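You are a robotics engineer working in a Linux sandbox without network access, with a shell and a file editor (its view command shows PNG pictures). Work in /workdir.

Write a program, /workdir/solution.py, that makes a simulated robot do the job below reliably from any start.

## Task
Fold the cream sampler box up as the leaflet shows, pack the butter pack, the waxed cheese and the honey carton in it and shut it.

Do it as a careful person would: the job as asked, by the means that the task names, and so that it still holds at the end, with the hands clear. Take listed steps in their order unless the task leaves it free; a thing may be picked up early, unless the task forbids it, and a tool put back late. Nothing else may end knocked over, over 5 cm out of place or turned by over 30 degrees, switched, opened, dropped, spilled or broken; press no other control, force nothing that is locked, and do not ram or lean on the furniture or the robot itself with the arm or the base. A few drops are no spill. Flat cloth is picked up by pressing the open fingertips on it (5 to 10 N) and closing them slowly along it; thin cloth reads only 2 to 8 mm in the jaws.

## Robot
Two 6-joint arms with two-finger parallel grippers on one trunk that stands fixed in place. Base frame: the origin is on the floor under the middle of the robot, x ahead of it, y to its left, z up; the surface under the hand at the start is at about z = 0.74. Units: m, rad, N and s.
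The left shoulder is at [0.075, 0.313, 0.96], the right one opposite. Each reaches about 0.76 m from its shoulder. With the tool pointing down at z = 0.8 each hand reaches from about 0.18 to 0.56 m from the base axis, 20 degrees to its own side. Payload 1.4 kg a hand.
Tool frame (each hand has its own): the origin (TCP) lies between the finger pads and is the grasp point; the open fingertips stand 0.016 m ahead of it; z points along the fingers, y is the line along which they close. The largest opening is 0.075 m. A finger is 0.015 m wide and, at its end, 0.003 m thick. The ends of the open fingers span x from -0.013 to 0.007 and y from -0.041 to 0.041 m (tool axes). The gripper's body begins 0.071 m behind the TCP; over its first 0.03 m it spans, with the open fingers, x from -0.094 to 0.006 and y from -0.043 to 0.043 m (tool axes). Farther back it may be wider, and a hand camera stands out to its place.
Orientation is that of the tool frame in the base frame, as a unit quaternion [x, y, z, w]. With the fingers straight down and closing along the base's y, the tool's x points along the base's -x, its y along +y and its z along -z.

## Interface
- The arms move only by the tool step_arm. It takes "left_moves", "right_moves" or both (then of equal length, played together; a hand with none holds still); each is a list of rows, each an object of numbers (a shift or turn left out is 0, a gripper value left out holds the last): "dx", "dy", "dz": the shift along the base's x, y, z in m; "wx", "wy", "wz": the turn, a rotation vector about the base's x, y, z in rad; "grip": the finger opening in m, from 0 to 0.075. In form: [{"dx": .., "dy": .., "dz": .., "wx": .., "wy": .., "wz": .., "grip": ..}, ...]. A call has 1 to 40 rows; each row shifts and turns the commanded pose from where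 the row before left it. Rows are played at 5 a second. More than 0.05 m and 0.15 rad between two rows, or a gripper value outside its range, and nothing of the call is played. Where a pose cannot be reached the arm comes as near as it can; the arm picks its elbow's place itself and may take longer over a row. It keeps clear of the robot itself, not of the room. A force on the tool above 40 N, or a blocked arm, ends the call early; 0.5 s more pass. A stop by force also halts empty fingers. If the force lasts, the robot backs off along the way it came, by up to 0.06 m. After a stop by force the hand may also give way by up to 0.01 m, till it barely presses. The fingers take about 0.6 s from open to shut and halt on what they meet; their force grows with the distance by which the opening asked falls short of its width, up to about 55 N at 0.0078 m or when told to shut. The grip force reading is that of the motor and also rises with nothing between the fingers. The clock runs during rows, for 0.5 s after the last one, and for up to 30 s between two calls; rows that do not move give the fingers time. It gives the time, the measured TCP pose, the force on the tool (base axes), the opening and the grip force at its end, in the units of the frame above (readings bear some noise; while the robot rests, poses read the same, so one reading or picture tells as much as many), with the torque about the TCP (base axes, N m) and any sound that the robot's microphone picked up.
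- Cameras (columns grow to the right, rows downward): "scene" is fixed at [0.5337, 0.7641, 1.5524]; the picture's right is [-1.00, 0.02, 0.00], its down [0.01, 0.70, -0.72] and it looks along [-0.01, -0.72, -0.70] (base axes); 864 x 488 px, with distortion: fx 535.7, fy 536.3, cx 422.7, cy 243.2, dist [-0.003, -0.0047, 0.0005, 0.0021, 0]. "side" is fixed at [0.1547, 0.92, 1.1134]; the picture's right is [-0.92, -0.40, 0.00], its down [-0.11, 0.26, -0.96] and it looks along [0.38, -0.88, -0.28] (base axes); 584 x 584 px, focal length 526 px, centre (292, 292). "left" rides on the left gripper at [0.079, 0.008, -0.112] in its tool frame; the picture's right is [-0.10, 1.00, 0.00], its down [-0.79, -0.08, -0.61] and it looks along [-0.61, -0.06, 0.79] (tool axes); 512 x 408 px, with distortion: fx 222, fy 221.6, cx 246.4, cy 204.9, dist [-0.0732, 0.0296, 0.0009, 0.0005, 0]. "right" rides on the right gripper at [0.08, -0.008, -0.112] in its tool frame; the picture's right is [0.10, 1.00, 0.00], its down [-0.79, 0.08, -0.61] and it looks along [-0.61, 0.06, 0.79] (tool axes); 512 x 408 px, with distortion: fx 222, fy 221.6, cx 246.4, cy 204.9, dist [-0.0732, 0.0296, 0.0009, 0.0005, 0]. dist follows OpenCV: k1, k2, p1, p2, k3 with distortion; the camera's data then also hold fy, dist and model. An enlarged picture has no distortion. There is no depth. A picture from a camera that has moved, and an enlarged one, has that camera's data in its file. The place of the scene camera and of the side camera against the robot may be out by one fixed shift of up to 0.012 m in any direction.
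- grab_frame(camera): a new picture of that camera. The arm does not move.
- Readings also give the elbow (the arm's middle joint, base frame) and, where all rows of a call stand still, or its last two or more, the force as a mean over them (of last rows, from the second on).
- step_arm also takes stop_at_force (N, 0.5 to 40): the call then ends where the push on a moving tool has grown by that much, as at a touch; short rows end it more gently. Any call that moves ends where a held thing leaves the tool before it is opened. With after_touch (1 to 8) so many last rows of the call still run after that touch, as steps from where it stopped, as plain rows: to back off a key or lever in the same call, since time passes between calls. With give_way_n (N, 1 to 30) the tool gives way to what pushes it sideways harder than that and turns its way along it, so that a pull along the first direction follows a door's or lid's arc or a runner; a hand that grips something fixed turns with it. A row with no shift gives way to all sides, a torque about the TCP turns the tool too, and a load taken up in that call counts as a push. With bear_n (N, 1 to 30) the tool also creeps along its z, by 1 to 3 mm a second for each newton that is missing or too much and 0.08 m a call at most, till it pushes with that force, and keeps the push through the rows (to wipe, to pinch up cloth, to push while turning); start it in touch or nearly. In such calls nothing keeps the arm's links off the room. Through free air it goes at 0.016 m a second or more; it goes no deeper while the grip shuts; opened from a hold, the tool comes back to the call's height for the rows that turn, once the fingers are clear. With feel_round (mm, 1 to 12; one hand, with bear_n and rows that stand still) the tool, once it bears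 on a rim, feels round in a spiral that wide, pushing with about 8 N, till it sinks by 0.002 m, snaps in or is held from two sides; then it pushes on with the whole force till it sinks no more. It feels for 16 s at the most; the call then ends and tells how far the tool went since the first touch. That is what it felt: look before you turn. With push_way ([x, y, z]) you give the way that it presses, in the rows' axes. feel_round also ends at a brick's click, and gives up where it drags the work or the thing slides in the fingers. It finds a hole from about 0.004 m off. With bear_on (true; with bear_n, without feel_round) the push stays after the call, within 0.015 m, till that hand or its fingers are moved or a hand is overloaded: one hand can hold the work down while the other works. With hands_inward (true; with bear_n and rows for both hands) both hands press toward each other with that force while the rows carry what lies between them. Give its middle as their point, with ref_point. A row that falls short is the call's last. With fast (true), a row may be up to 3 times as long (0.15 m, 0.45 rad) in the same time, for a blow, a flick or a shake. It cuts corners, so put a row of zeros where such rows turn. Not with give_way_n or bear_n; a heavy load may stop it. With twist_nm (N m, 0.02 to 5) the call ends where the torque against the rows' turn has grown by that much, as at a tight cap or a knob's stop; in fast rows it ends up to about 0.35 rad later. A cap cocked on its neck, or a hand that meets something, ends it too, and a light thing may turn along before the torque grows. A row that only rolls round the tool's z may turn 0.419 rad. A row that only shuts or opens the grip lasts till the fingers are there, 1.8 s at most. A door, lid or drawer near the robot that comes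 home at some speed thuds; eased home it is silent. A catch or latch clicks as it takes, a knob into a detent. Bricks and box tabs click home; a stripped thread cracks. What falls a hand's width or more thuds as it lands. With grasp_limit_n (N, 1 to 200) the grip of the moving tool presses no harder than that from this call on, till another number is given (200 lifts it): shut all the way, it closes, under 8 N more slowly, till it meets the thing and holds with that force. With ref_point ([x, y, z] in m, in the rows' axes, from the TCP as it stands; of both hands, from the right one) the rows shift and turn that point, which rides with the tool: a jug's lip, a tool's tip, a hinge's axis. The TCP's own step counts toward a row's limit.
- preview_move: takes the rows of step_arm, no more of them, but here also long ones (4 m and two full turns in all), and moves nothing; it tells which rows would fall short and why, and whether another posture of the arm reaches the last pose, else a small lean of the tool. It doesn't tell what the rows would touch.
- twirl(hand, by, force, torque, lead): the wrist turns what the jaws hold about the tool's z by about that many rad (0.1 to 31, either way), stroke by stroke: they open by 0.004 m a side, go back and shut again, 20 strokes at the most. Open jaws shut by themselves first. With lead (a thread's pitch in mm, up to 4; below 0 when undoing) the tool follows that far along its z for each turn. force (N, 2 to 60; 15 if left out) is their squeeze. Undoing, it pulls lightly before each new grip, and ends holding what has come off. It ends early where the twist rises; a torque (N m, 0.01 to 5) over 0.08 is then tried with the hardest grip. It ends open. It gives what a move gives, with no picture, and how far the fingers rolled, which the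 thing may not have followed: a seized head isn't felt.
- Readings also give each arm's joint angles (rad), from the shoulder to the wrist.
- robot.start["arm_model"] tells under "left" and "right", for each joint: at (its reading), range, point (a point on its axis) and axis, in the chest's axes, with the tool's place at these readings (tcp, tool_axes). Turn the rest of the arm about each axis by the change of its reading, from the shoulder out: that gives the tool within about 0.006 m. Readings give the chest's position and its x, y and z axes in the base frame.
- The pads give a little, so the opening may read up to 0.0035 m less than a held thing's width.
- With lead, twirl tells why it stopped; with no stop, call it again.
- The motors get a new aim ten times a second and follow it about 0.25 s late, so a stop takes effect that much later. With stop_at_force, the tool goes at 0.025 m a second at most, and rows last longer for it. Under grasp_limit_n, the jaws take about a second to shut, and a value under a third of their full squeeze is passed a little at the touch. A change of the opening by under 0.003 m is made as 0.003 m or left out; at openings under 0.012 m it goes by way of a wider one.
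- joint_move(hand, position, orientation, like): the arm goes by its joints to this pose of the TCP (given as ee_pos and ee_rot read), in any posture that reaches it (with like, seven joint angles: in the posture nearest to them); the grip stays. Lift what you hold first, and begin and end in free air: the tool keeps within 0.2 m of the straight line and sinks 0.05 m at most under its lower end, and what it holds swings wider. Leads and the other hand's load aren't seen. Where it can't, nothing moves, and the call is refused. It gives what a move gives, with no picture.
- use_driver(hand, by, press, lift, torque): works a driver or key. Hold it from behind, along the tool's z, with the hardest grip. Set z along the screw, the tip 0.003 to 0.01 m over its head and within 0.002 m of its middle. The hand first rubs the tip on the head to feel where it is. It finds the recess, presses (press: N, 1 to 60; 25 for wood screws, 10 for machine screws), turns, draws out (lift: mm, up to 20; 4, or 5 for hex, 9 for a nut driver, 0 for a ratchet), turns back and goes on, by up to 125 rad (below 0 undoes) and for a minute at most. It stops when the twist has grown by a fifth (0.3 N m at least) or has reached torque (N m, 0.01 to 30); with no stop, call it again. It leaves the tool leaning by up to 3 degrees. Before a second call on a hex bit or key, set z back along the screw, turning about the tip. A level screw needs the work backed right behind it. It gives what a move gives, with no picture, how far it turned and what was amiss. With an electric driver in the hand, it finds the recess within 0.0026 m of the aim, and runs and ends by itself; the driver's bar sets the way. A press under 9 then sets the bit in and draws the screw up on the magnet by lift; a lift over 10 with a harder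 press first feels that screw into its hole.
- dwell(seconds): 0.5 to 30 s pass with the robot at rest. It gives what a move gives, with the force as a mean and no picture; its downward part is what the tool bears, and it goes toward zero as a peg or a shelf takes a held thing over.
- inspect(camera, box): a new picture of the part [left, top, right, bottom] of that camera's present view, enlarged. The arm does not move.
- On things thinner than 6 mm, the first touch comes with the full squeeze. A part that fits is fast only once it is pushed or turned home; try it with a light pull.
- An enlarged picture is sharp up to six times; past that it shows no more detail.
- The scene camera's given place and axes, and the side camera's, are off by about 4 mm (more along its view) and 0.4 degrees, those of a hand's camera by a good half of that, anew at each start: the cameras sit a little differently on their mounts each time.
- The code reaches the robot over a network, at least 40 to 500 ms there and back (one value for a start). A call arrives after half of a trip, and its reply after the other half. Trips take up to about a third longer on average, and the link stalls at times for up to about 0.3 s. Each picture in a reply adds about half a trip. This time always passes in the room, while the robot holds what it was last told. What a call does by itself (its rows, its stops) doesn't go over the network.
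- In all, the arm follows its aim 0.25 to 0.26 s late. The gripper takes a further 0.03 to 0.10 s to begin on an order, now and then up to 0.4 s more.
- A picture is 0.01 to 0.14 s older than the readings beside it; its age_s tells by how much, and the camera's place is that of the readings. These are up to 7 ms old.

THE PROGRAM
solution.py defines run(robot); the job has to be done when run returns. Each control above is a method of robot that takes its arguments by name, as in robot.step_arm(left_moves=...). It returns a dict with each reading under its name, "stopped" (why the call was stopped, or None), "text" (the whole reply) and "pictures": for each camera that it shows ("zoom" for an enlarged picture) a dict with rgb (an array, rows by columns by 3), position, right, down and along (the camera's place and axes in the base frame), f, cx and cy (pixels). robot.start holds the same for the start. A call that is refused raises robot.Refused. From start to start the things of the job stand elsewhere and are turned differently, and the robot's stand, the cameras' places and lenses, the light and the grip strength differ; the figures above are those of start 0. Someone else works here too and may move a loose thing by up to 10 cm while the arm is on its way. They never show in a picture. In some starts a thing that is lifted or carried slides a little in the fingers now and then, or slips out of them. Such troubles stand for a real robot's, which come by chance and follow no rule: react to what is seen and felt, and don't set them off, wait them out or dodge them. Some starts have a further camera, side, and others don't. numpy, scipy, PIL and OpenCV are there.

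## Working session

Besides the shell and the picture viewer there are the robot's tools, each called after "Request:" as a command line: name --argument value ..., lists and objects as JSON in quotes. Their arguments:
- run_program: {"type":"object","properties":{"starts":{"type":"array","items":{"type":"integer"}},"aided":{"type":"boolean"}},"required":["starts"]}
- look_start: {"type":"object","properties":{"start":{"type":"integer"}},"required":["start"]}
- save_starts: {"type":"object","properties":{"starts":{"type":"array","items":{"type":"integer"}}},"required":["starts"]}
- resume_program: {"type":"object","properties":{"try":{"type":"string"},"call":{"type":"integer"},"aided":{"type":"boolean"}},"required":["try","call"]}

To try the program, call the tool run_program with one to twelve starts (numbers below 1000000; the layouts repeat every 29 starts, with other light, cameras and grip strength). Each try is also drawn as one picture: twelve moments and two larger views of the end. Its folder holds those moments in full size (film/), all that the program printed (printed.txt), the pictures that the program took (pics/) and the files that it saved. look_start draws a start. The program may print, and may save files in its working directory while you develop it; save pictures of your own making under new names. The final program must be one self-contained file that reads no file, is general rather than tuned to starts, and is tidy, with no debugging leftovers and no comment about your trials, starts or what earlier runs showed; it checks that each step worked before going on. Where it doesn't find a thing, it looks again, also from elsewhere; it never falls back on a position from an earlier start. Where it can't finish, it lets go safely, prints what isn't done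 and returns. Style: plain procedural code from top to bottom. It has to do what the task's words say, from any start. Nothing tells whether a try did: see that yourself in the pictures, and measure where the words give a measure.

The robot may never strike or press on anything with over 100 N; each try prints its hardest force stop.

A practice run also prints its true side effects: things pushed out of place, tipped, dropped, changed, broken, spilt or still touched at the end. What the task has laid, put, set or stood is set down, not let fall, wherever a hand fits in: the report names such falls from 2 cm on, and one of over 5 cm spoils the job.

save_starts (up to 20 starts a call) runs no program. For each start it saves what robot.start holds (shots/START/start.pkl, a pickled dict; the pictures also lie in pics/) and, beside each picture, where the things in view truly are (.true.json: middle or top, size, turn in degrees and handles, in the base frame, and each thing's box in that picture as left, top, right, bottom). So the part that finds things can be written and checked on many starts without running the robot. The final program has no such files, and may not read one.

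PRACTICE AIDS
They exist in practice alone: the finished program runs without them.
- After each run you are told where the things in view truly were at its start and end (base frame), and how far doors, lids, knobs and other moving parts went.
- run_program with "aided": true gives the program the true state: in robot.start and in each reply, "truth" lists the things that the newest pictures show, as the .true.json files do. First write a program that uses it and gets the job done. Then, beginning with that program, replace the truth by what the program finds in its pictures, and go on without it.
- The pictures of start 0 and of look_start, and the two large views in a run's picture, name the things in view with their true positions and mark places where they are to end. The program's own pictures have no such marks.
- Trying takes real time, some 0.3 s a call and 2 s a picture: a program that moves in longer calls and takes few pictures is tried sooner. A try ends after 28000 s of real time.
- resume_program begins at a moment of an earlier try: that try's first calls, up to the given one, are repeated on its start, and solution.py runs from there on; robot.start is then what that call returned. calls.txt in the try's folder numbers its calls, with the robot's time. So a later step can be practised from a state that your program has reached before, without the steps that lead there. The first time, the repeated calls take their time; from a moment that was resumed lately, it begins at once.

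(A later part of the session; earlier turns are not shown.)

```bash
cd /workdir; cat w/s2.py; for r in 029 030; do echo "#### $r"; cat runs/${r}_start0/solution.py; done
```

```text
from steps import *
def over(x,h,o,e,L,top=175,key=None,wait=2,F=8,r=None,a0=10):
    r=r or L-.010; w=[]
    for a in np.linspace(a0,130,13):
        c,s=cs(a); w.append(P(o+r*(e*c+Z*s),F=(Z*c-e*s)*5 if a>40 else -e*3+Z*4))
    x.go(**{h:w}); x.st('130',[h],key)
    w=[]
    for a in np.linspace(140,top,4):
        c,s=cs(a); w.append(P(o+r*(e*c+Z*s)+Z*.004,F=(Z*c-e*s)*F))
    x.go(**{h:w+[P()]}); None
    x.go(**{h:[P()]*(wait*5)}); None
    w=[]
    for a in np.linspace(top,70,5):
        c,s=cs(a); w.append(P(o+r*(e*c+Z*s),F=[0,0,0]))
    x.go(**{h:w+[P(o+e*(L+.02)+Z*(L+.02))]})
    x.st('rest',[],key)
def flap2(x):
    e=x.B@[1,0,0]; key=['fl','lid','bw']; R=across(e); p=x.W(-63,0,35); o=x.W(240,0,0); L=.0415
    x.go(right=[P(p+Z*.08,R,.04,[0,0,0]),P(p),P(g=0),P(),P()],left=[P(o+e*(L+.03)+Z*.06,lean(e,40,across(e)),0,[0,0,0])])
    x.go(right=[P(p+Z*.012,lean(e,-6,R),F=Z*1),P()]); x.st('lifted',H,key); x.zoom('side',x.W(100,0,20),.25)
    x.go(left=[P(o+e*(L+.02)+Z*.008),P(o+e*(L-.016)+Z*.008)],v=.015); x.st('under',['left'],key)
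    x.go(right=[P(p,R,F=[0,0,0]),P(g=.04),P(),P(),P(p+Z*.09)]); x.st('down',['left'],key)
    hold(x,'right',x.W(170,0,0),lean(-e,25,across(e)),F=20); x.st('held',H,key); x.zoom('side',o,.12)
    over(x,'left',o,e,L,key=key,a0=20); x.zoom('side',o,.12)
    unhold(x,'right')
def over(x,h,o,e,L,key=None,wait=2,T=8,r=None,steps=((35,50,65),(80,95),(110,125),(140,155),(170,175))):
    r=r or L-.010
    for A in steps:
        w=[]
        for a in A:
            c,s=cs(a); w.append(P(o+r*(e*c+Z*s)+Z*.002,F=(Z*c-e*s)*T))
        x.go(**{h:w}); x.st(str(a),[h],key)
    x.go(**{h:[P(F=-14*Z-2*e)]+[P()]*(wait*5)}); None
    w=[]
    for a in np.linspace(175,70,5):
        c,s=cs(a); w.append(P(o+r*(e*c+Z*s),F=[0,0,0]))
    x.go(**{h:w+[P(o+e*(L+.02)+Z*(L+.02))]})
    x.st('rest',[],key)
def wing2(x,h):
    s=sg(h); k=other(h); e=x.B@[0,s,0]; o=x.W(190,s*97.3,0); key=['Lw','Rw','lid','bw']; L=.042; R=across(e); p=x.W(35,-s*101.5,33)
    x.go(**{k:[P(p+Z*.09,R,.04,[0,0,0]),P(p),P(g=0),P(),P()],h:[P(o+e*(L+.03)+Z*.08,lean(e,45,R),0,[0,0,0])]})
    x.go(**{k:[P(p+Z*.018,lean(e,-3,R),F=Z*1),P()]}); x.st('lifted',[k],key); x.zoom('side',x.W(100,0,20),.25)
    x.go(**{h:[P(o+e*(L+.02)+Z*.007),P(o+e*(L-.013)+Z*.007)]},v=.015)
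    x.go(**{k:[P(p,R,F=[0,0,0]),P(g=.04),P(),P(),P(p+Z*.1)]}); x.st('down',[h],key)
    hold(x,k,x.W(178,-s*35,0),lean(-e,15,R),F=20); x.st('held',H,key)
    x.setframe(); o=x.W(190,s*97.3,0)
    over(x,h,o,e,L,key=key,T=5.5,steps=((35,50,65),(80,95,110,125),(140,155,170,175))); x.zoom('side',o,.15)
    unhold(x,k); x.setframe()
def set_lid(x,top=65):
    e=x.B@[1,0,0]; key=['fl','lid','bw']; R=across(e); p=x.W(-63,0,35); o=x.W(66.5,0,0); L=.215; r=L-.022
    x.go(right=[P(p+Z*.08,R,.04,[0,0,0]),P(p),P(g=0),P(),P()],left=[P(o+e*(L+.03)+Z*.06,lean(e,50,R),0,[0,0,0])])
    x.go(right=[P(p+Z*.014,lean(e,-7,R),F=Z*1),P()]); x.st('lifted',[],key)
    x.go(left=[P(o+e*(L+.02)+Z*.008),P(o+e*r+Z*.008)],v=.015)
    def at(a): c,s=cs(a); return P(o+r*(e*c+Z*s),lean(e,np.interp(a,[10,60],[50,60]),R),F=(Z*c-e*s)*1)
    x.go(right=[P(p,R,F=[0,0,0]),P(F=-6*Z)],left=[at(5),at(10)]); x.st('down',H,key)
    x.go(left=[at(a) for a in np.linspace(15,top,8)]+[P()]*3); x.st('top',H,key); x.zoom('side',x.W(100,0,80),.25)
    x.go(left=[at(a) for a in np.linspace(top,12,6)]+[P(o+e*(L+.03)+Z*.04,F=[0,0,0])],right=[P(F=[0,0,0])]); x.st('rest',[],key)
    x.go(right=[P(g=.04),P(),P(),P(p+Z*.1)]); x.setframe(); x.st('free',[],key)
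def fold(x,h,o,e,L,ph,T,lk=20):
    k=other(h); R=across(e); key=['Lw','Rw','lid','bw','fl']
    x.go(**{h:[P(o+e*(L+.03)+Z*.08,lean(e,45,R),0,[0,0,0]),P(o+e*(L+.025)+Z*.008)]})
    x.go(**{h:[P(o+e*(L-.013)+Z*.007)]},v=.015)
    d=ph-x.W(66.5,x.L(ph)[1],0); r=np.linalg.norm(d); U=d/r; o2=ph-d
    def at(a): c,s=cs(a); return o2+r*(U*c+Z*s)
    x.go(**{k:[P(at(50)+Z*.03,lean(-e,lk,R),0,[0,0,0])]+[P(at(a)) for a in (50,40,30,20,10)]})
    x.go(**{k:[P(ph+Z*.003,F=-3*Z),P(F=-20*Z)]},v=.008,df=6); x.st('held',H,key)
    over(x,h,o,e,L,key=key,T=T,steps=((35,50,65),(80,95,110,125),(140,155,170,175)))
    x.go(**{k:[P(F=[0,0,0])]+[P(at(a)) for a in (10,20,30,40,50)]+[P(at(50)+Z*.04)]},df=8); x.st('free',[],key); x.zoom('side',o+Z*.03,.2); x.setframe()
def over(x,h,o,e,L,key=None,T=7,wait=2,**kw):
    def at(d,z): return o+e*d/1000+Z*z/1000
    if L==.0415:
        x.go(**{h:[P(at(26,20),F=T*(.8*Z-.3*e)),P(at(16,30),F=T*(.55*Z-.7*e)),P(at(-2,33),F=T*(.15*Z-e)),P()]},v=.008); x.st('across',[h],key)
        x.go(**{h:[P(at(15,35),F=[0,0,0]),P(at(50,50))]},df=6); x.st('rest',[],key); return
    x.go(**{h:[P(at(26,20),F=T*(.8*Z-.3*e)),P(at(16,30),F=T*(.55*Z-.7*e))]},v=.008); None
    x.go(**{h:[P(at(0,33),F=T*(.15*Z-e)),P(at(-20,28),F=-T*e),P()]},v=.008); x.st('across',[h],key)
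    x.go(**{h:[P(at(-28,16),F=T*(-.7*Z-.6*e)),P(at(-30,5),F=-12*Z-2*e)]+[P()]*(wait*5)},v=.008); None
    x.go(**{h:[P(at(-26,18),F=[0,0,0]),P(at(-10,32)),P(at(15,38)),P(at(50,65))]},df=6); x.st('rest',[],key)
def pliers(x,h):
    s=sg(h); k=other(h); R=across(x.B@[0,1,0]); key=['Lbe','Rbe','Ls','Rs']
    hold(x,k,x.W(-15,-s*55,0),lean(x.B@[0,-s,0],20,R),F=15)
    x.go(**{h:[P(x.W(100,s*87,110),R,.052,[0,0,0]),P(x.W(100,s*87,22))]})
    x.go(**{h:[P(x.W(60,s*87,22),F=x.B@[-2,0,0]),P(x.W(28,s*87,22)),P()]},v=.012); x.st('pushed',[h],key)
    x.go(**{h:[P(x.W(22,s*99,22),g=0,F=[0,0,0])]+[P()]*8},v=.004); x.st('shut',[h],key)
    x.go(**{h:[P(x.W(28,s*87,22),g=.052),P(x.W(70,s*87,22)),P(x.W(70,s*87,120))]},v=.015); x.st('rest',[h],key)
    unhold(x,k); x.setframe()
def pack(x,h,name,v,along,slide=0,N=5):
    t=thing(x,name); p=np.r_[t['centre'][:2],.74+.012]; yb=np.degrees(np.arctan2(x.B[1,0],x.B[0,0]))
    b=yb+(90 if along else 0); b=(b+90)%180-90
    if abs(b)>60: b=-sg(h)*abs(b) if abs(abs(b)-90)<1e-6 else (b if b*sg(h)<0 else b-180*np.sign(b))
    a=t['yaw'] if name[0]!='w' else 0; per=180 if name[0]=='b' else 90
    a=(a-b+per/2)%per-per/2+b if name[0]=='b' else (a+45)%90-45
    q=x.W(3,v,15.5)-(x.B@[.015,-.007,0] if h=='left' else 0); x.log(name,a,b)
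    x.go(**{h:[P(p+Z*.12,yawR(a),.075,[0,0,0]),P(p)]})
    x.go(**{h:P(g=0)},grasp_limit_n=N); x.go(**{h:[P(),P()]}); x.st("grip",[h],[])
    f=x.r[h+'_contact_force'][2]
    x.go(**{h:[P(p+Z*.13),P(q+Z*.125,yawR(b)),P(q+Z*.05),P()]}); x.log('  w',x.r[h+'_contact_force'][2]-f,x.L(np.array(thing(x,name)['centre'])),x.L(x.tip(h)))
    w=x.r[h+'_width']; q2=q+x.B@[0,slide/1000,0]
    x.go(**{h:[P(q+Z*.01),P(q),P(q2),P()]},v=.008)
    x.go(**{h:[P(g=min(w+.014,.075)),P(),P(),P(q2+Z*.12)]},grasp_limit_n=200); t=thing(x,name); x.log('  at',x.L(np.array(t['centre'])),t['yaw'])
def lidpt(x,b,l,r,n=0):
    c,s=cs(b); c2,s2=cs(b+l); return x.W(66.5+51.3*c+r*c2+n*s2,0,1.5+51.3*s+r*s2-n*c2)
def close(x):
    e=x.B@[1,0,0]; R=across(e); p=x.W(-63,0,35); key=['fl','lid','bw','Lw','Rw','Lbe','Rbe']
    x.go(right=[P(p+Z*.1,R,.03,[0,0,0]),P(p),P(g=0),P(),P(F=-5*Z)],left=[P(x.W(280,0,120),lean(e,55,R),0,[0,0,0]),P(x.W(270,0,20))])
    x.go(left=P(x.W(218,0,20)))
    def at(b,l,T=1.5): c,s=cs(b+l); return P(lidpt(x,b,l,100,3),lean(e,np.interp(b+l,[60,150],[55,15]),R),F=T*(Z*c-e*s)-e*1.5*min(b/60,1))
    for A in (((5,28),(20,28),(35,28)),((50,28),(65,30),(80,32)),((88,36),(90,45))):
        x.go(left=[at(*a) for a in A]); x.st(str(A[-1]),['left'],key)
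    x.zoom('side',x.W(0,0,60),.2)
    x.go(right=[P(g=.03,F=[0,0,0]),P(),P(),P(p+Z*.03-e*.005),P(x.W(-90,0,60),lean(-e,30,R),0),P(x.W(-71,0,35))])
    for A in (((90,55),(88,65)),((86,75),(86,80)),((88,88),(90,92))):
        x.go(left=[at(*a) for a in A]+[P()],v=.01); x.st(str(A[-1]),['left'],key); x.zoom('side',x.W(0,0,50),.15)
    x.go(left=[P(F=-8*Z-3*e),P(),P()]); x.st('press',['left'],key)
    x.go(left=[P(F=[0,0,0]),P(x.W(0,0,200))],right=[P(),P(x.W(-120,0,120))],v=.015); x.st('free',[],key); x.zoom('side',x.W(0,0,50),.15)
    x.done(x.rb.dwell(seconds=10)); x.st('later',[],key)
def close(x):
    e=x.B@[1,0,0]; R=across(e); p=x.W(-63,0,35); key=['fl','lid','bw','Lw','Rw','Lbe','Rbe']; d=-e*.012
    x.go(right=[P(p+Z*.1,R,.03,[0,0,0]),P(p),P(g=0),P(),P(F=-5*Z)],left=[P(x.W(280,0,120),lean(e,55,R),0,[0,0,0]),P(x.W(270,0,20))])
    x.go(left=P(x.W(205,0,20)))
    def at(b,l,r,T=1.5,U=0,t=55): c,s=cs(b+l); return P(lidpt(x,b,l,r,3)+d,lean(e,t,R),F=T*(Z*c-e*s)+U*Z)
    x.go(left=[at(0,l,90) for l in (30,50,70,90,105,70)]+[at(0,50,60,0),at(0,60,40,0)]); x.st('pre',['left'],key)
    for A in (((5,70,40,1,3),(15,65,40,1,4),(30,60,40,1,3)),((50,55,40,2,2),(70,50,40,2,1),(88,45,40,2))):
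        x.go(left=[at(*a) for a in A],v=.015); x.st(str(A[-1]),['left'],key)
    x.zoom('side',x.W(0,0,60),.2)
    x.go(left=[at(75,30,40,0),at(75,30,85,0),at(88,42,85,2,t=50)]); x.st('re',['left'],key)
    x.go(right=[P(g=.03,F=[0,0,0]),P(),P(),P(p+Z*.03-e*.005),P(x.W(-90,0,60),lean(-e,35,R),0),P(x.W(-71,0,35))])
    for A in (((90,55),(88,65)),((86,75),(86,80)),((88,88),(90,92))):
        x.go(left=[at(*a,85,2,t=30) for a in A]+[P()],v=.01); x.st(str(A[-1]),['left'],key); x.zoom('side',x.W(0,0,50),.15)
    x.go(left=[P(F=-8*Z-3*e),P(),P()]); x.st('press',['left'],key)
    x.go(left=[P(F=[0,0,0]),P(x.W(0,0,200))],right=[P(),P(x.W(-120,0,120))],v=.015); x.st('free',[],key); x.zoom('side',x.W(0,0,50),.15)
    x.done(x.rb.dwell(seconds=10)); x.st('later',[],key)
def tilt_tray(x,top=58):
    e=x.B@[1,0,0]; R=across(e); p=x.W(-63,0,35); key=['fl','lid','bw']; o=x.W(66.5,0,1.5); ax=np.cross(Z,e)
    x.go(right=[P(p+Z*.1,R,.03,[0,0,0]),P(p),P(g=0),P(),P(F=-5*Z)],left=[P(x.W(190,0,150),lean(e,15,R),0,[0,0,0]),P(x.W(178,0,50))])
    x.go(left=[P(x.W(182,0,10),F=-3*Z),P(x.W(182,0,3),F=-15*Z)],v=.01); x.st('held',H,key)
    def at(a,F=3): Q=rot(ax,a); return P(o+Q@(p-o),Q@R,F=Q@Z*F*.3-Z*F)
    x.go(right=[at(a) for a in np.linspace(5,top,8)]+[P()]*3); x.st('top',H,key); x.zoom('side',x.W(60,0,60),.22)
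    x.go(right=[at(a,0) for a in np.linspace(top,30,4)])
    x.go(right=[at(a,0) for a in (30,20,10,0,0)],left=[P(F=[0,0,0]),P(x.W(180,0,40)),P(x.W(165,0,80)),P(x.W(140,0,130)),P(x.W(140,0,180))],v=.02,df=8); x.st('rest',[],key)
def close(x):
    e=x.B@[1,0,0]; R=across(e); p=x.W(-63,0,35); key=['fl','lid','bw','Lw','Rw','Lbe','Rbe']; d=-e*.012; r=55
    x.go(right=[P(F=-5*Z)],left=[P(x.W(280,0,190),lean(e,55,R),0,[0,0,0]),P(x.W(240,0,40))])
    def at(b,l,r,T=1.5,U=0,t=55): c,s=cs(b+l); return P(lidpt(x,b,l,r,3)+d,lean(e,t,R),F=T*(Z*c-e*s)-U*e)
    x.go(left=[at(22,15,r,0)]); x.st('pre',['left'],key)
    for A in (((35,20,r),(50,22,r)),((65,25,r,2),(80,28,r,2),(90,30,r,2,1))):
        x.go(left=[at(*a) for a in A],right=P(F=-5*Z+2*e),v=.015); x.st(str(A[-1]),['left'],key)
    x.zoom('side',x.W(0,0,60),.2)
    x.go(left=at(60,22,r,0),right=P(F=[0,0,0])); x.setframe()
    x.go(right=[P(g=.03,F=[0,0,0]),P(),P(),P(p+Z*.04),P(x.W(-62,0,65),lean(-e,35,R),0),P(x.W(-62,0,54),F=-3*Z),P(F=-15*Z)],v=.015)
    for A in (((75,25),(90,30),(90,42)),((90,55),(90,65)),((90,72),(90,78)),((90,85),(90,93))):
        x.go(left=[at(*a,r,2.5,2,t=np.interp(a[1],[30,70],[55,30])) for a in A]+[P()],right=P(F=-15*Z+2*e),v=.01); x.st(str(A[-1]),H,key); x.zoom('side',x.W(0,0,50),.15)
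    x.go(left=[P(F=-12*Z-4*e),P(),P()]); x.st('press',['left'],key)
    x.go(left=[P(F=[0,0,0]),P(x.W(20,0,180))],right=[P(F=[0,0,0]),P(x.W(-120,0,120))],v=.015,df=8); x.st('free',[],key); x.zoom('side',x.W(0,0,50),.15)
    x.done(x.rb.dwell(seconds=10)); x.st('later',[],key)
def close(x):
    e=x.B@[1,0,0]; R=across(e); p=x.W(-63,0,35); key=['fl','lid','bw','Lw','Rw','Lbe','Rbe']; d=-e*.010; r=70
    x.go(right=[P(p+Z*.1,R,.03,[0,0,0]),P(p),P(g=0),P(),P(F=-5*Z)],left=[P(x.W(290,0,120),lean(e,55,R),0,[0,0,0]),P(x.W(280,0,22))])
    x.go(left=P(x.W(195,0,18)))
    def at(b,l,r,T=1.5,U=0,t=55): c,s=cs(b+l); return P(lidpt(x,b,l,r,3)+d,lean(e,t,R),F=T*(Z*c-e*s)-U*e)
    for A in (((20,0,90,1),(35,0,80,1),(50,0,r,1)),((65,0,r),(80,0,r),(90,10,r,2),(90,25,r,3))):
        x.go(left=[at(*a) for a in A],right=P(F=-5*Z+2*e),v=.015); x.st(str(A[-1]),['left'],key)
    x.zoom('side',x.W(0,0,60),.2)
    x.go(left=at(85,22,r,1),right=P(F=[0,0,0]))
    x.go(right=[P(g=.025,F=[0,0,0]),P(),P(),P(p+Z*.03),P(x.W(-100,0,60),lean(-e,25,R),0),P(x.W(-80,0,12)),P(x.W(-78,0,0),F=-3*Z),P(F=-12*Z)],v=.012); x.st('stop',H,key)
    x.go(left=[at(90,30,r,2,1),at(90,42,r,2,1)],v=.01); x.setframe()
def tuck(x):
    e=x.B@[1,0,0]; R=across(e); key=['fl','lid','bw','Lw','Rw']; d=-e*.010; r=66
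    def at(b,l,r,T=1.5,U=0,t=55): c,s=cs(b+l); return P(lidpt(x,b,l,r,3)+d,lean(e,np.interp(l,[30,70],[55,42]),R),F=T*(Z*c-e*s)-U*e)
    x.go(left=[at(90,45,r,2),at(90,58,r,2)],v=.01); x.st('58',['left'],key)
    x.go(right=[P(F=[0,0,0]),P(x.W(-110,0,30)),P(x.W(-105,0,72),lean(-e,12,R))],v=.015,df=8)
    x.go(left=[at(90,64,r,2)],right=P(x.W(-92,0,70)),v=.005); x.st('by',H,key); x.zoom('side',x.W(0,0,50),.15)
    x.go(right=[P(x.W(-75,0,62),F=1.5*e),P(x.W(-55,0,58),F=3.5*e),P()],left=P(F=-2*Z-3*e),v=.006); x.st('push',H,key); x.zoom('side',x.W(0,0,50),.15)
    x.go(left=[at(90,82,r,3,2),P()],v=.005); x.st('82',H,key)
    x.go(right=[P(x.W(-90,0,75),F=[0,0,0]),P(x.W(-90,0,30),lean(-e,25,R)),P(x.W(-76,0,10)),P(x.W(-74,0,0),F=-3*Z),P(F=-12*Z)],v=.012); x.st('stop',['left'],key)
    x.go(left=[at(90,92,r,5,1),P()],v=.005); x.st('92',['left'],key)
    x.go(left=[P(F=-10*Z-2*e),P(),P()]); x.st('press',['left'],key)
    x.go(left=[P(F=[0,0,0]),P(x.W(20,0,180))],right=[P(F=[0,0,0]),P(x.W(-120,0,120))],v=.015,df=8); x.st('free',[],key); x.zoom('side',x.W(0,0,50),.15)
    x.done(x.rb.dwell(seconds=20)); x.st('later',[],key)
def flappt(x,l,f,r,n=3):
    c,s=cs(l); c2,s2=cs(l+f); return x.W(66.5-122.2*s-r*s2-n*c2,0,52.8+122.2*c+r*c2-n*s2*-1)
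def tuck(x):
    e=x.B@[1,0,0]; R=across(e); key=['fl','lid','bw','Lw','Rw']; d=-e*.010; r=70; p=x.W(-63,0,35)
    def at(l,T=1.5,U=0,b=90): c,s=cs(b+l); return P(lidpt(x,b,l,r,3)+d,lean(e,np.interp(l,[30,70],[55,42]),R),F=T*(Z*c-e*s)-U*e)
    def fl(l,f,N,rr=28): c,s=cs(l+f); return P(flappt(x,l,f,rr),lean(-e,45,R),F=N*(-c*e-s*Z))
    x.go(left=at(22,1,0,85),right=P(F=[0,0,0]))
    x.go(right=[P(g=.025),P(),P(),P(p+Z*.04),P(x.W(-100,0,130),lean(-e,45,R),0),P(x.W(-55,0,200)),P(flappt(x,20,52,28,25))]); x.st('above',H,key)
    for A in (((28,52,0,1.5,0),(40,62,1,1.5,0),(50,72,2,1.5,.5)),((58,88,4,1.5,2),(64,103,5.5,2,3),(68,112,6,2,3.5)),((72,112,6,5,3),(78,105,5,8,2))):
        x.go(left=[at(l,T,U) for l,f,N,T,U in A]+[P()],right=[fl(min(l,70),f,N) for l,f,N,T,U in A]+[P()],v=.01); x.st(str(A[-1]),H,key); x.zoom('side',x.W(0,0,70),.17)
    x.go(left=at(82,6,0),right=[P(x.W(-70,0,75),F=[0,0,0]),P(x.W(-100,0,100))],v=.012); x.st('off',['left'],key)
    x.go(left=[at(92,8,0),P(F=-12*Z-1*e),P(),P()],v=.005); x.st('92',['left'],key); x.zoom('side',x.W(0,0,50),.15)
    x.go(left=[P(F=[0,0,0]),P(x.W(60,0,150)),P(x.W(160,0,220))],right=[P(x.W(-140,0,160))],v=.02,df=8); x.st('free',[],key); x.zoom('side',x.W(0,0,50),.15)
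    x.done(x.rb.dwell(seconds=20)); x.st('later',[],key)
def flappt(x,l,f,r,n=3):
    c,s=cs(l); c2,s2=cs(l+f); return x.W(66.5-122.2*s-r*s2+n*c2,0,52.8+122.2*c+r*c2+n*s2)
def tuck(x,rr=28):
    e=x.B@[1,0,0]; R=across(e); key=['fl','lid','bw','Lw','Rw']; d=-e*.010; r=70; p=x.W(-63,0,35)
    def at(l,T=1.5,U=0,b=90): c,s=cs(b+l); return P(lidpt(x,b,l,r,3)+d,lean(e,np.interp(l,[30,70],[55,42]),R),F=T*(Z*c-e*s)-U*e)
    def fl(l,f,U,D): return P(flappt(x,l,f,rr)+e*U*.001,lean(-e,np.interp(l,[20,60],[30,48]),R),F=U*e-D*Z)
    x.go(left=at(22,1,0,85),right=P(F=[0,0,0]))
    x.go(right=[P(g=.025),P(),P(),P(p+Z*.04),P(x.W(-100,0,130),lean(-e,30,R),0),P(x.W(-55,0,200)),P(flappt(x,19,52,rr,20))]); x.st('above',H,key); x.setframe()
    x.go(right=[fl(19,52,0,0),fl(28,60,0,1.5),fl(40,62,.2,1.7),fl(50,64,.3,1.7),P()],v=.01); x.st('50',H,key); x.zoom('side',x.W(0,0,70),.17)
    x.go(left=[P(x.W(95,0,120),F=[0,0,0]),P(x.W(95,0,30)+d,lean(e,12,R)),P(x.W(82,0,10)+d),P(x.W(74,0,6)+d)],v=.02)
    x.go(left=[P(x.W(73,0,0)+d,F=-3*Z),P(F=-15*Z)],v=.008); x.st('fence',H,key); x.zoom('side',x.W(0,0,70),.17)
    for A in (((55,80,2.3,2.2),(60,95,4.6,2.3)),((64,108,7,2.4),(66,110,7.5,2.5)),((70,110,7.5,3),(76,108,7,4))):
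        x.go(right=[fl(*a) for a in A]+[P()],v=.008,df=1.5); x.st(str(A[-1]),H,key); x.zoom('scene',x.W(0,0,70),.17)
    x.go(right=[P(x.ctip('right')-e*.008,F=-2*Z),P(x.W(-75,0,70),F=[0,0,0]),P(x.W(-80,0,110))],v=.012); x.st('off',[],key)
    x.go(right=[P(x.W(-35,0,115),lean(-e,25,R)),P(x.W(-35,0,85)),P(x.W(-40,0,55),F=-5*Z),P(F=-12*Z),P(),P()],v=.012); x.st('92',['right'],key); x.zoom('side',x.W(0,0,50),.15)
    x.go(right=[P(F=[0,0,0]),P(x.W(-80,0,160))],v=.02,df=8); x.st('up',[],key)
    x.go(left=[P(F=[0,0,0]),P(x.W(100,0,20)),P(x.W(160,0,160))],v=.02,df=8); x.st('free',[],key); x.zoom('side',x.W(0,0,50),.15)
    x.done(x.rb.dwell(seconds=20)); x.st('later',[],key)
def corner(x,l,f,a=28,b=28,F=(0,0,0),bw=90):
    e=x.B@[1,0,0]; D=lambda t:np.array([-cs(t)[1],cs(t)[0]]); N=lambda t:np.array(cs(t))
    K=np.array([66.5,52.8])+122.2*D(l); A=K-a*D(l)+1.5*N(l); Bq=K+b*D(l+f)+1.5*N(l+f); m=(A+Bq)/2; d=A-Bq
    return P(x.W(m[0],0,m[1]),lean(e,-np.degrees(np.arctan2(d[1],d[0])),across(e)),np.linalg.norm(d)/1000,F)
def tuck(x,a=28,b=28):
    e=x.B@[1,0,0]; R=across(e); key=['fl','lid','bw','Lw','Rw']
    c=corner(x,38,60,a,b); x.go(right=[P(x.W(10,0,215),c[1],c[2]),P(x.W(25,0,190))])
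    x.go(right=[P(x.W(20,0,170)),corner(x,42,60,a,b,-1.5*Z),P()],left=[P(),P(x.W(110,0,140),F=[0,0,0]),P(x.W(200,0,200))],v=.012); x.st('on',['right'],key); x.zoom('side',x.W(0,0,70),.17)
    for A in (((44,75),(46,90)),((48,100),(50,110)),((58,110),(66,110)),((71,110),(76,108))):
        x.go(right=[corner(x,l,f,a,b,-1.5*Z) for l,f in A]+[P(),P()],v=.008); x.st(str(A[-1]),['right'],key)
    x.zoom('side',x.W(0,0,70),.17)
    def back(l,g,t,F): 
        Rr=lean(-e,t,R); return P(lidpt(x,90,l,122.2-a,1.5)-Rr[:,1]*np.sign(Rr[:,1]@e)*g/2,Rr,g,F)
    x.go(right=[back(77,.05,25,-2*Z),back(78,.065,10,-3*Z),P()],v=.008); x.st('open',['right'],key)
    x.go(right=[back(92,.065,5,-6*Z),P(F=-12*Z),P(),P()],v=.008); x.st('down',['right'],key); x.zoom('side',x.W(0,0,50),.15)
    x.go(right=[P(F=[0,0,0]),P(x.W(-70,0,170))],v=.02,df=8); x.st('free',[],key); x.zoom('side',x.W(0,0,50),.15)
    x.done(x.rb.dwell(seconds=20)); x.st('later',[],key)
def astride(x,l,f,b,U,Dn,wmax=.07):
    e=x.B@[1,0,0]; D=lambda t:np.array([-cs(t)[1],cs(t)[0]]); N=lambda t:np.array(cs(t))
    K=np.array([66.5,52.8])+122.2*D(l); Bq=K+b*D(l+f)+1.5*N(l+f); w=np.clip(66.5-(Bq[1]-52.8-1.5)*np.tan(np.radians(min(l,89)))-Bq[0],40,wmax*1000) if l<80 else wmax*1000
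    return P(x.W(Bq[0]+w/2+U,0,Bq[1]),across(e),w/1000,U*e-Dn*Z)
def tuck(x):
    e=x.B@[1,0,0]; R=across(e); key=['fl','lid','bw','Lw','Rw']; d=-e*.010
    x.go(right=[P(x.W(20,0,205),R,.04)])
    x.go(right=[astride(x,19,52,28,0,0),astride(x,28,60,28,0,1.5),astride(x,38,62,28,.2,1.7),astride(x,47,64,28,.3,1.7),P()],v=.01); x.st('47',H,key)
    Rf=lean(e,38,R); off=outer(Rf,e,.07)
    x.go(left=[P(x.W(125,0,120),F=[0,0,0]),P(x.W(150,0,30)+d,Rf,.07,off=off),P(x.W(138,0,10)+d,off=off),P(x.W(128,0,6)+d,off=off)],v=.02)
    x.go(left=[P(x.W(126,0,0)+d,F=-3*Z,off=off),P(F=-15*Z,off=off)],v=.008); x.st('fence',H,key); x.zoom('side',x.W(0,0,70),.17)
    for A in (((54,78,27,1.5,2.3),(60,92,27,2.8,3)),((65,106,25,3.8,3),),((70,108,23,4.3,3.5),),((76,104,18,4.3,4),),((82,98,10,2.5,5),),((90,90,0,0,8),(90,90,0,0,14))):
        x.go(right=[astride(x,*a) for a in A]+[P()],v=.008,df=1.5); x.st(str(A[-1]),['right'],key)
    x.zoom('side',x.W(0,0,70),.17)
    x.go(right=[P(F=[0,0,0]),P(x.W(-40,0,170))],v=.02,df=8); x.st('up',[],key)
    x.go(left=[P(F=[0,0,0]),P(x.W(130,0,50)),P(x.W(220,0,160))],v=.02,df=8); x.st('free',[],key); x.zoom('side',x.W(0,0,50),.15)
    x.done(x.rb.dwell(seconds=20)); x.st('later',[],key)
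def press(x):
    e=x.B@[1,0,0]; R=across(e); key=['fl','lid','bw','Lw','Rw','Lbe','Rbe']
    x.go(right=[P(x.W(-35,0,120),lean(-e,10,R),0),P(x.W(-35,0,85))])
    x.go(right=[P(x.W(-40,0,55),F=-4*Z),P()],v=.008); x.st('4',['right'],key)
    x.go(right=[P(F=-12*Z),P(),P()]); x.st('12',['right'],key)
    x.go(right=[P(F=-25*Z),P(),P()]); x.st('25',['right'],key); x.zoom('side',x.W(0,0,50),.15)
    x.go(right=[P(F=[0,0,0]),P(x.W(-140,0,220))],v=.02,df=8); x.st('up',[],key)
    x.go(left=[P(F=[0,0,0]),P(x.W(130,0,50)),P(x.W(260,0,200))],v=.02,df=8); x.st('free',[],key); x.zoom('side',x.W(0,0,50),.15)
    x.done(x.rb.dwell(seconds=30)); x.st('later',[],key); x.zoom('scene',x.W(0,0,50),.18)
#### 029
import sys; sys.path.insert(0,'/workdir/w')
from steps import *
def run(robot):
    x=X(robot,(26,82)); x.setframe()
    key=['fw','wt','iw','Ls','Rs']; h='right'
    x.go(right=[P(F=-Z*18),P(),P()]); x.st('push',[h],key)
    for lim in (30,20,14,9,5):
        r=x.go(right=[P(g=0),P(),P(),P(),P()],grasp_limit_n=lim); x.st('lim %d ff %.0f'%(lim,r['right_finger_force']),[h],key); x.log(x.ang())
    x.zoom('side',x.W(-60,60,20),.06)
    x.go(right=[P(g=.03,F=[0,0,0]),P(),P(),P(x.W(-62,0,120))],df=8,grasp_limit_n=200); x.st('off',[h],key)
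    x.go(right=P(x.W(-200,0,150))); x.st('away',[],key); unhold(x,'left'); x.st('unheld',[],key); x.go(left=P(x.W(250,0,150),DOWN)); x.st('end',[]); x.zoom('side',x.W(0,0,30),.12)
#### 030
import sys; sys.path.insert(0,'/workdir/w')
from steps import *
def run(robot):
    x=X(robot,(29,90)); x.setframe()
    key=['fw','wt','iw','Ls','Rs']; h='right'
    x.go(right=[P(x.W(-56,0,75),g=0),P(),P()]); x.st('above',[h],key)
    for F in (4,8,12,16,20,25,30):
        r=x.go(right=[P(x.W(-54,0,55),F=-Z*F),P(),P()],v=.007); x.st('press %d'%F,[h],key); x.log(x.ang())
    x.go(right=[P(F=[0,0,0]),P(x.W(-54,0,120))],df=8); x.st('off',[h],key)
    x.go(right=P(x.W(-200,0,150))); unhold(x,'left'); x.go(left=P(x.W(250,0,150),DOWN)); x.st('end',[]); x.zoom('side',x.W(-60,0,20),.12);x.zoom('side',x.W(-60,-55,5),.04)
```

```bash
cd /workdir; cat v/vis0.py; echo ------; cat v/an2.py; echo -----; cat solution.py; echo ----; cat w/show.py
```

```text
import numpy as np, cv2
from scipy.spatial.transform import Rotation as Rot
Z=np.array([0,0,1.]); TABLE=.74
def turn(v): return Rot.from_rotvec(v).as_matrix()
def band(u0,v0,u1,v1): return [(u0,-v0),(u1,-v1),(u1,v1),(u0,v0)]
def mirror(poly,su,sv): return [(su*u,sv*v) for u,v in poly]
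EAR=[(63,104),(121.3,104),(121.3,139.5),(102,150.1),(63,150.1)]
WING=[(124,97.3),(125.7,105),(131.8,114.1),(140.9,122.1),(155,131.4),(170,139.3),(215.8,139.3),(231.8,97.3)]
TAB=[(-171.5,39),(-174.5,40),(-174.5,71),(-171.5,72)]
# name: parent, a point of the crease, the way from the crease into the panel, outlines
PANELS={'floor':(None,(0,0),(1,0),[band(-66.5,101.5,66.5,101.5)]),
 'front':('floor',(-66.5,0),(-1,0),[band(-66.5,101.5,-117.5,101.5)]),
 'top':('front',(-117.5,0),(-1,0),[band(-117.5,98.5,-124.3,98.5)]),
 'inner':('top',(-124.3,0),(-1,0),[band(-124.3,98.5,-171.5,95.5),TAB,mirror(TAB,1,-1)]),
 'back':('floor',(66.5,0),(1,0),[band(66.5,101,117.8,101)]),
 'lid':('back',(117.8,0),(1,0),[band(117.8,97.3,240,97.3)]),
 'flap':('lid',(240,0),(1,0),[band(240,92,281.5,80)])}
for n,s in (('left',1),('right',-1)):
    PANELS[n+' side']=('floor',(0,s*101.5),(0,s),[mirror([(-63,101.5),(63,101.5),(63,152),(-63,152)],1,s)])
    PANELS[n+' front ear']=(n+' side',(-63,0),(-1,0),[mirror(EAR,-1,s)])
    PANELS[n+' back ear']=(n+' side',(63,0),(1,0),[mirror(EAR,1,s)])
    PANELS[n+' wing']=('lid',(0,s*97.3),(0,s),[mirror(WING,1,s)])
NAMES=list(PANELS); CREASES=NAMES[1:]
def outline_samples(step=4):
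    pts=[];out=[];own=[];piece=[];edge=[];k=0;ne=0
    for i,n in enumerate(NAMES):
        for poly in PANELS[n][3]:
            poly=np.array(poly,float); mid=poly.mean(0)
            for a,b in zip(poly,np.roll(poly,-1,0)):
                L=np.linalg.norm(b-a); m=np.array([b[1]-a[1],a[0]-b[0]])/L; m*=np.sign(m@(a-mid)); c=max(int(L/step),1)
                for t in (np.arange(c)+.5)/c: pts.append([*(a+(b-a)*t),1.5]); out.append([*m,0]); own.append(i); piece.append(k); edge.append(ne)
                ne+=1
            k+=1
    return np.array(pts)/1000,np.array(out),np.array(own),np.array(piece),np.array(edge)
SP,SM,OWN,PIECE,EDGE=outline_samples()
def panel_frames(pose,angles):
    Rs={'floor':turn(Z*pose[2])}; ts={'floor':np.array([pose[0],pose[1],TABLE])}; hinges={}
    for n,a in zip(CREASES,angles):
        par,p,e,_=PANELS[n]; p=np.array([*p,1.5])/1000; ax=np.cross([*e,0],Z); r=turn(ax*a)
        Rs[n]=Rs[par]@r; ts[n]=ts[par]+Rs[par]@(p-r@p); hinges[n]=(Rs[par]@p+ts[par],Rs[par]@ax)
    return np.array([Rs[n] for n in NAMES]),np.array([ts[n] for n in NAMES]),hinges
def prepare(pic):
    K=np.array([[pic['f'],0,pic['cx']],[0,pic.get('fy',pic['f']),pic['cy']],[0,0,1]]); h,w=pic['rgb'].shape[:2]
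    K2=K.copy(); K2[1,1]=K[0,0]
    mx,my=cv2.initUndistortRectifyMap(K,np.array(pic.get('dist',np.zeros(5)),float),None,K2,(w,h),cv2.CV_32F)
    im=cv2.remap(pic['rgb'],mx,my,cv2.INTER_LINEAR).astype(np.float32)
    r,g,b=cv2.split(cv2.GaussianBlur(im,(0,0),.8)+1)
    table=(g/r<.68)&(g/r>.3)&(b/g>.7)&(r>35)
    card=(g/r>.76)&(b/g>.6)&(g>95)
    return dict(im=im,g=cv2.GaussianBlur(im[...,1],(0,0),.6),table=table.astype(np.float32),card=card.astype(np.float32),f=pic['f'],c=np.array([pic['cx'],pic['cy']]),p=np.array(pic['position'],float),
        R=Rot.from_matrix(np.c_[pic['right'],pic['down'],pic['along']]).as_matrix())
def project(v,p,R,X):
    Y=(X-p)@R; return v['f']*Y[:,:2]/np.maximum(Y[:,2:],.01)+v['c'],Y
def sample(img,xy): return cv2.remap(img,xy[...,0].astype(np.float32),xy[...,1].astype(np.float32),cv2.INTER_LINEAR)
def silhouette(v,p,R,Rs,ts):
    X=np.einsum('nij,nj->ni',Rs[OWN],SP)+ts[OWN]; M=np.einsum('nij,nj->ni',Rs[OWN],SM); N=Rs[OWN][:,:,2]
    d=p-X; cut=np.sum(M*d,1)>0; N=N*np.sign(np.sum(N*d,1))[:,None]
    mask=np.zeros(v['g'].shape,np.uint8); A,Ya=project(v,p,R,X+N*.0015); B,_=project(v,p,R,X-N*.0015)
    for k in range(PIECE[-1]+1):
        i=(PIECE==k)&(Ya[:,2]>.03)
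        if i.sum()>2: cv2.fillConvexPoly(mask,cv2.convexHull(np.int32(np.r_[A[i],B[i]]*8)),1,shift=3)
    X=X+N*np.where(cut,-.0015,.0015)[:,None]; xy,Y=project(v,p,R,X)
    t=project(v,p,R,X+np.cross(M,N)*.001)[0]-xy; L=np.linalg.norm(t,axis=1); n=np.c_[t[:,1],-t[:,0]]/(L[:,None]+1e-9)
    n*=np.sign(np.sum(n*(project(v,p,R,X+(M+N*np.where(cut,-1,1)[:,None])*.001)[0]-xy),1))[:,None]
    h,w=mask.shape
    ok=(Y[:,2]>.04)&(xy[:,0]>3)&(xy[:,0]<w-4)&(xy[:,1]>3)&(xy[:,1]<h-4)&(sample(mask,(xy+n[None]*np.array([2.5,4])[:,None,None])).max(0)==0)
    i=np.flatnonzero(ok); return i,X[i],xy[i],n[i],Y[i],cut[i],mask,np.minimum(L[i],1)
def find_edges(v,xy,n,reach):
    k=np.arange(-reach-3,reach+4); P=xy[:,None]+n[:,None]*k[:,None]
    g=sample(v['g'],P); grad=(g[:,:-2]-g[:,2:])[:,1:-1]; mid=grad[:,1:-1]
    good=(sample(v['table'],P)[:,6:]>.5)&(sample(v['card'],P)[:,:-6]>.5)&(mid>=grad[:,:-2])&(mid>=grad[:,2:])&(mid>12)
    j=np.argmin(np.where(good,abs(k[3:-3]),1e3),1); r=np.arange(len(j)); a,b,c=grad[r,j],grad[r,j+1],grad[r,j+2]
    return .25+k[3:-3][j]+.5*(a-c)/np.minimum(a-2*b+c,-1e-3),good[r,j]
def rows(v,R,X,n,Y):
    """d(pixel offset along n)/d(world point)"""
    return (np.c_[n,-np.sum(n*Y[:,:2],1)/Y[:,2]]*v['f']/Y[:,2:])@R.T
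def fitcam(v,pose,angles,tcp):
    Rs,ts,_=panel_frames(pose,angles); p,R=v['p'].copy(),v['R'].copy(); x=np.zeros(6); W=np.diag([1/.012]*3+[1/.06]*3)**2
    for reach in (40,40,30,30,20,20,12,12,8,6,4,3,3,3):
        r=turn(x[3:]); p=tcp+x[:3]+r@(v['p']-tcp); R=r@v['R']
        i,X,xy,n,Y,cut,mask,L=silhouette(v,p,R,Rs,ts)
        if len(i)<10: return None
        d,ok=find_edges(v,xy,n,reach); G=rows(v,R,X,n,Y); J=-np.c_[G,np.cross(X-tcp-x[:3],G)]
        s=max(reach/3,1); w=ok*L/(1+(d/s)**2)/s**2/3
        Hs=J.T@(J*w[:,None])+W; x=x+np.linalg.solve(Hs,J.T@(w*d)-W@x)
    return dict(x=x,C=np.linalg.inv(Hs),i=i[ok],d=d[ok],cut=cut[ok],xy=xy,ok=ok,scale=(G*np.einsum('nij,nj->ni',Rs[OWN[i]],SM[i])).sum(1)[ok],J=J[ok],w=w[ok])
------
import sys,pickle; sys.path.insert(0,'/workdir/v'); sys.path.insert(0,'/workdir/w')
from vis0 import *
from lib import fk,JJ,ARM
np.set_printoptions(precision=1,suppress=True,linewidth=200)
out=pickle.load(open('/workdir/v/fits.pkl','rb'))
def chain(h,q):
    m=ARM[h]; R=np.eye(3); t=np.zeros(3); pts=[]; ax=[]
    for p,a,r in zip(m['p'],m['a'],Rot.from_rotvec(m['a']*(q-m['q'])[:,None]).as_matrix()):
        pts.append(R@p+t); ax.append(R@a); t=t+R@(p-r@p); R=R@r
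    return np.array(pts),np.array(ax),R@m['tcp']+t
def grav(h,q):
    p,a,T=chain(h,q); ms=[(1,(p[1]+p[2])/2,1.0),(2,(p[2]+p[3])/2,1.0),(4,(p[5]+T)/2,1.2)]
    return np.array([sum(a[j]@np.cross(c-p[j],[0,0,-9.8*m]) for k,c,m in ms if k>=j) for j in range(6)])
def design(f,pose,mode):
    h=f['h']; q=f['q'][JJ]; T,R,J=fk(h,q); A=[J]; sd=[.04]*6
    S=lambda v:np.cross(np.eye(3),v)
    cam=R@np.array([.079,0,-.112])
    A.append(np.block([[R,-S(-cam)@R],[np.zeros((3,3)),R]])); sd+=[.0012]*3+[.003]*3
    d=T-[*pose[:2],.74]; A.append(np.array([[1,0,-d[1]],[0,1,d[0]],[0,0,0],[0,0,0],[0,0,0],[0,0,1]])); sd+=[.0006,.0006,.003]
    if 'g' in mode: A.append((J*grav(h,q))[:,1:5]); sd+=[.005,.005,.02,.02]
    if 'b' in mode: A.append(J*np.tanh((f['cmd'][6]-q)*np.array([80,80,80,10,10,10])/.05)); sd+=[.004]*6
    if 's' in mode: A.append(J*(q-[0,.8,1.2,1.2,1.57,0])); sd+=[.02]*6
    if 'k' in mode:
        A.append(np.block([[np.eye(3),-S(T-[.06,.3*np.sign(ARM[h]['p'][0,1]),.92])],[np.zeros((3,3)),np.eye(3)]])); sd+=[.002]*3+[.01]*3
    p,a,_=chain(h,q)
    for j in range(6):
        Rj=Rot.from_rotvec(np.zeros(3))
        for k in range(j): Rj=Rot.from_rotvec(a[k]*(q[k]-ARM[h]['q'][k]))*Rj
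        Rj=Rj.as_matrix()
        if 't' in mode or str(j) in mode: A.append(np.vstack([Rj,np.zeros((3,3))])); sd+=[.002]*3
        if 'r' in mode or 'ABCDEF'[j] in mode: A.append(np.vstack([-S(T-p[j])@Rj,Rj])); sd+=[.006]*3
    if 'p' in mode: A.append(np.eye(6)[:,:3]); sd+=[.015]*3
    if 'c' in mode: A.append(np.hstack([J*np.sin(q),J*np.cos(q)])); sd+=[.01]*12
    if 'x' in mode: A.append(J[:,[1,2,3]]*q[[2,1,2]]); sd+=[.01]*3
    return np.hstack(A),np.array(sd)
for mode in sys.argv[1:]:
  tot=0;E=[]
  for s,o in out.items():
    for h in ('left','right'):
        L=[f for f in o['L'] if f['h']==h and np.median(abs(f['d']))<.3]; N=[]
        for f in L:
            A,sd=design(f,o['pose'],mode); Hk=f['J'].T@(f['J']*f['w'][:,None])*3/.3**2; gk=f['J'].T@(f['w']*f['d'])*3/.3**2+Hk@f['x']
            Q=np.diag([.0005]*3+[.002]*3)**2; Ci=np.linalg.inv(Hk+1e-3*np.eye(6)); y=Ci@gk; N.append((A,np.linalg.inv(Ci+Q),y,Ci))
        Hs=sum(A.T@W@A for A,W,y,_ in N)+np.diag(1/sd**2); th=np.linalg.solve(Hs,sum(A.T@W@y for A,W,y,_ in N))
        chi=sum((y-A@th)@W@(y-A@th) for A,W,y,_ in N)+np.sum((th/sd)**2)
        e=[]
        for A,W,y,Ci in N:
            t2=np.linalg.solve(Hs-A.T@W@A,Hs@th-A.T@W@y); Q=np.diag([.002]*3+[.008]*3)**2; e.append(Q@np.linalg.solve(Q+Ci,y-A@t2))
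        e=np.array(e); E+=list(e); tot+=chi
        if mode==sys.argv[-1]: print(s,h[0],len(L),round(chi),'dq',np.degrees(th[:6]),'mount',th[6:9]*1000,np.degrees(th[9:12]),'rest',(th[15:]*1000).round(1).tolist())
  E=np.array(E); print(mode,round(tot),'LOO rms mm',np.sqrt((E[:,:3]**2).mean(0))*1000,'max',abs(E[:,:3]).max(0)*1000,'deg',np.degrees(np.sqrt((E[:,3:]**2).mean(0))).round(2).tolist())
-----
import sys; sys.path.insert(0,'/workdir/w')
from s2 import *
def run(robot):
    x=X(robot); D=[]; rng=np.random.default_rng(1)
    def shot(c):
        r=x.done(robot.grab_frame(camera=c)); D.append((c,r['pictures'][c],{k:v for k,v in x.r.items()},x.truth,[np.array(a) for a in x.cmd[c]] if c in H else None))
    park=lambda h:P(np.array([.25,sg(h)*.5,.93]),DOWN,.075)
    x.go(left=park('left'),right=park('right'),v=.045); shot('scene')
    for h in H:
        s=sg(h)
        for (px,py,pz,t,yw,g) in ((.28,.3,.93,0,0,.075),(.25,.05,.92,0,0,.075),(.3,-.05,.80,0,0,0),(.42,.15,.80,0,0,0),(.3,.17,.80,10,0,.05),(.3,.17,.80,42,0,.07),(.3,-.03,.80,22,0,0),
                (.38,.05,.80,45,0,0),(.38,.25,.81,50,0,0),(.38,.1,.82,0,-70,.04),(.25,.1,.82,10,-130,.04),(.35,.1,.83,0,-30,.04),(.35,.1,.83,0,50,.04),(.47,.2,.81,0,0,.02),(.25,.05,.92,0,0,0)):
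            try: x.go(**{h:[P(np.array([px,s*py,pz]),lean(np.array([0,s,0]),t,rz(s*yw)@DOWN),g),P(),P()]},v=.04)
            except RuntimeError: x.sync(h,np.array([.3,s*.2,.9]),DOWN); continue
            shot(h)
        x.go(**{h:park(h)},v=.045)
    pickle.dump(dict(D=D,arm=robot.start['arm_model'],chest=robot.start['chest position']),open('data.pkl','wb'))
----
import sys,glob,cv2,numpy as np,os
d=sorted(glob.glob('/workdir/runs/*'))[-1] if len(sys.argv)<2 or sys.argv[1]=='-' else glob.glob(f'/workdir/runs/{int(sys.argv[1]):03d}_*')[0]
print(d)
if os.path.exists(d+'/log.txt'): print(open(d+'/log.txt').read())
fs=[f for f in sorted(glob.glob(d+'/pics/*.png')) if not os.path.basename(f).startswith('000')]
if len(sys.argv)>2: fs=[f for f in fs if int(os.path.basename(f).split('_')[0]) in map(int,sys.argv[2:])]
if os.path.exists('/workdir/w/a.png'): os.remove('/workdir/w/a.png')
if fs:
    Hh=400 if len(fs)<=6 else 300; rows=[[]]; Wd=1600
    for f in fs:
        im=cv2.imread(f); im=cv2.resize(im,(int(im.shape[1]*Hh/im.shape[0]),Hh),interpolation=cv2.INTER_AREA); cv2.putText(im,os.path.basename(f)[:-4],(3,15),0,.5,(0,255,0),2)
        if sum(i.shape[1] for i in rows[-1])+im.shape[1]>Wd: rows.append([])
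        rows[-1].append(im)
    rows=[np.hstack(r) for r in rows]; Wd=max(r.shape[1] for r in rows)
    cv2.imwrite('/workdir/w/a.png',np.vstack([np.pad(r,((0,0),(0,Wd-r.shape[1]),(0,0))) for r in rows]))
```

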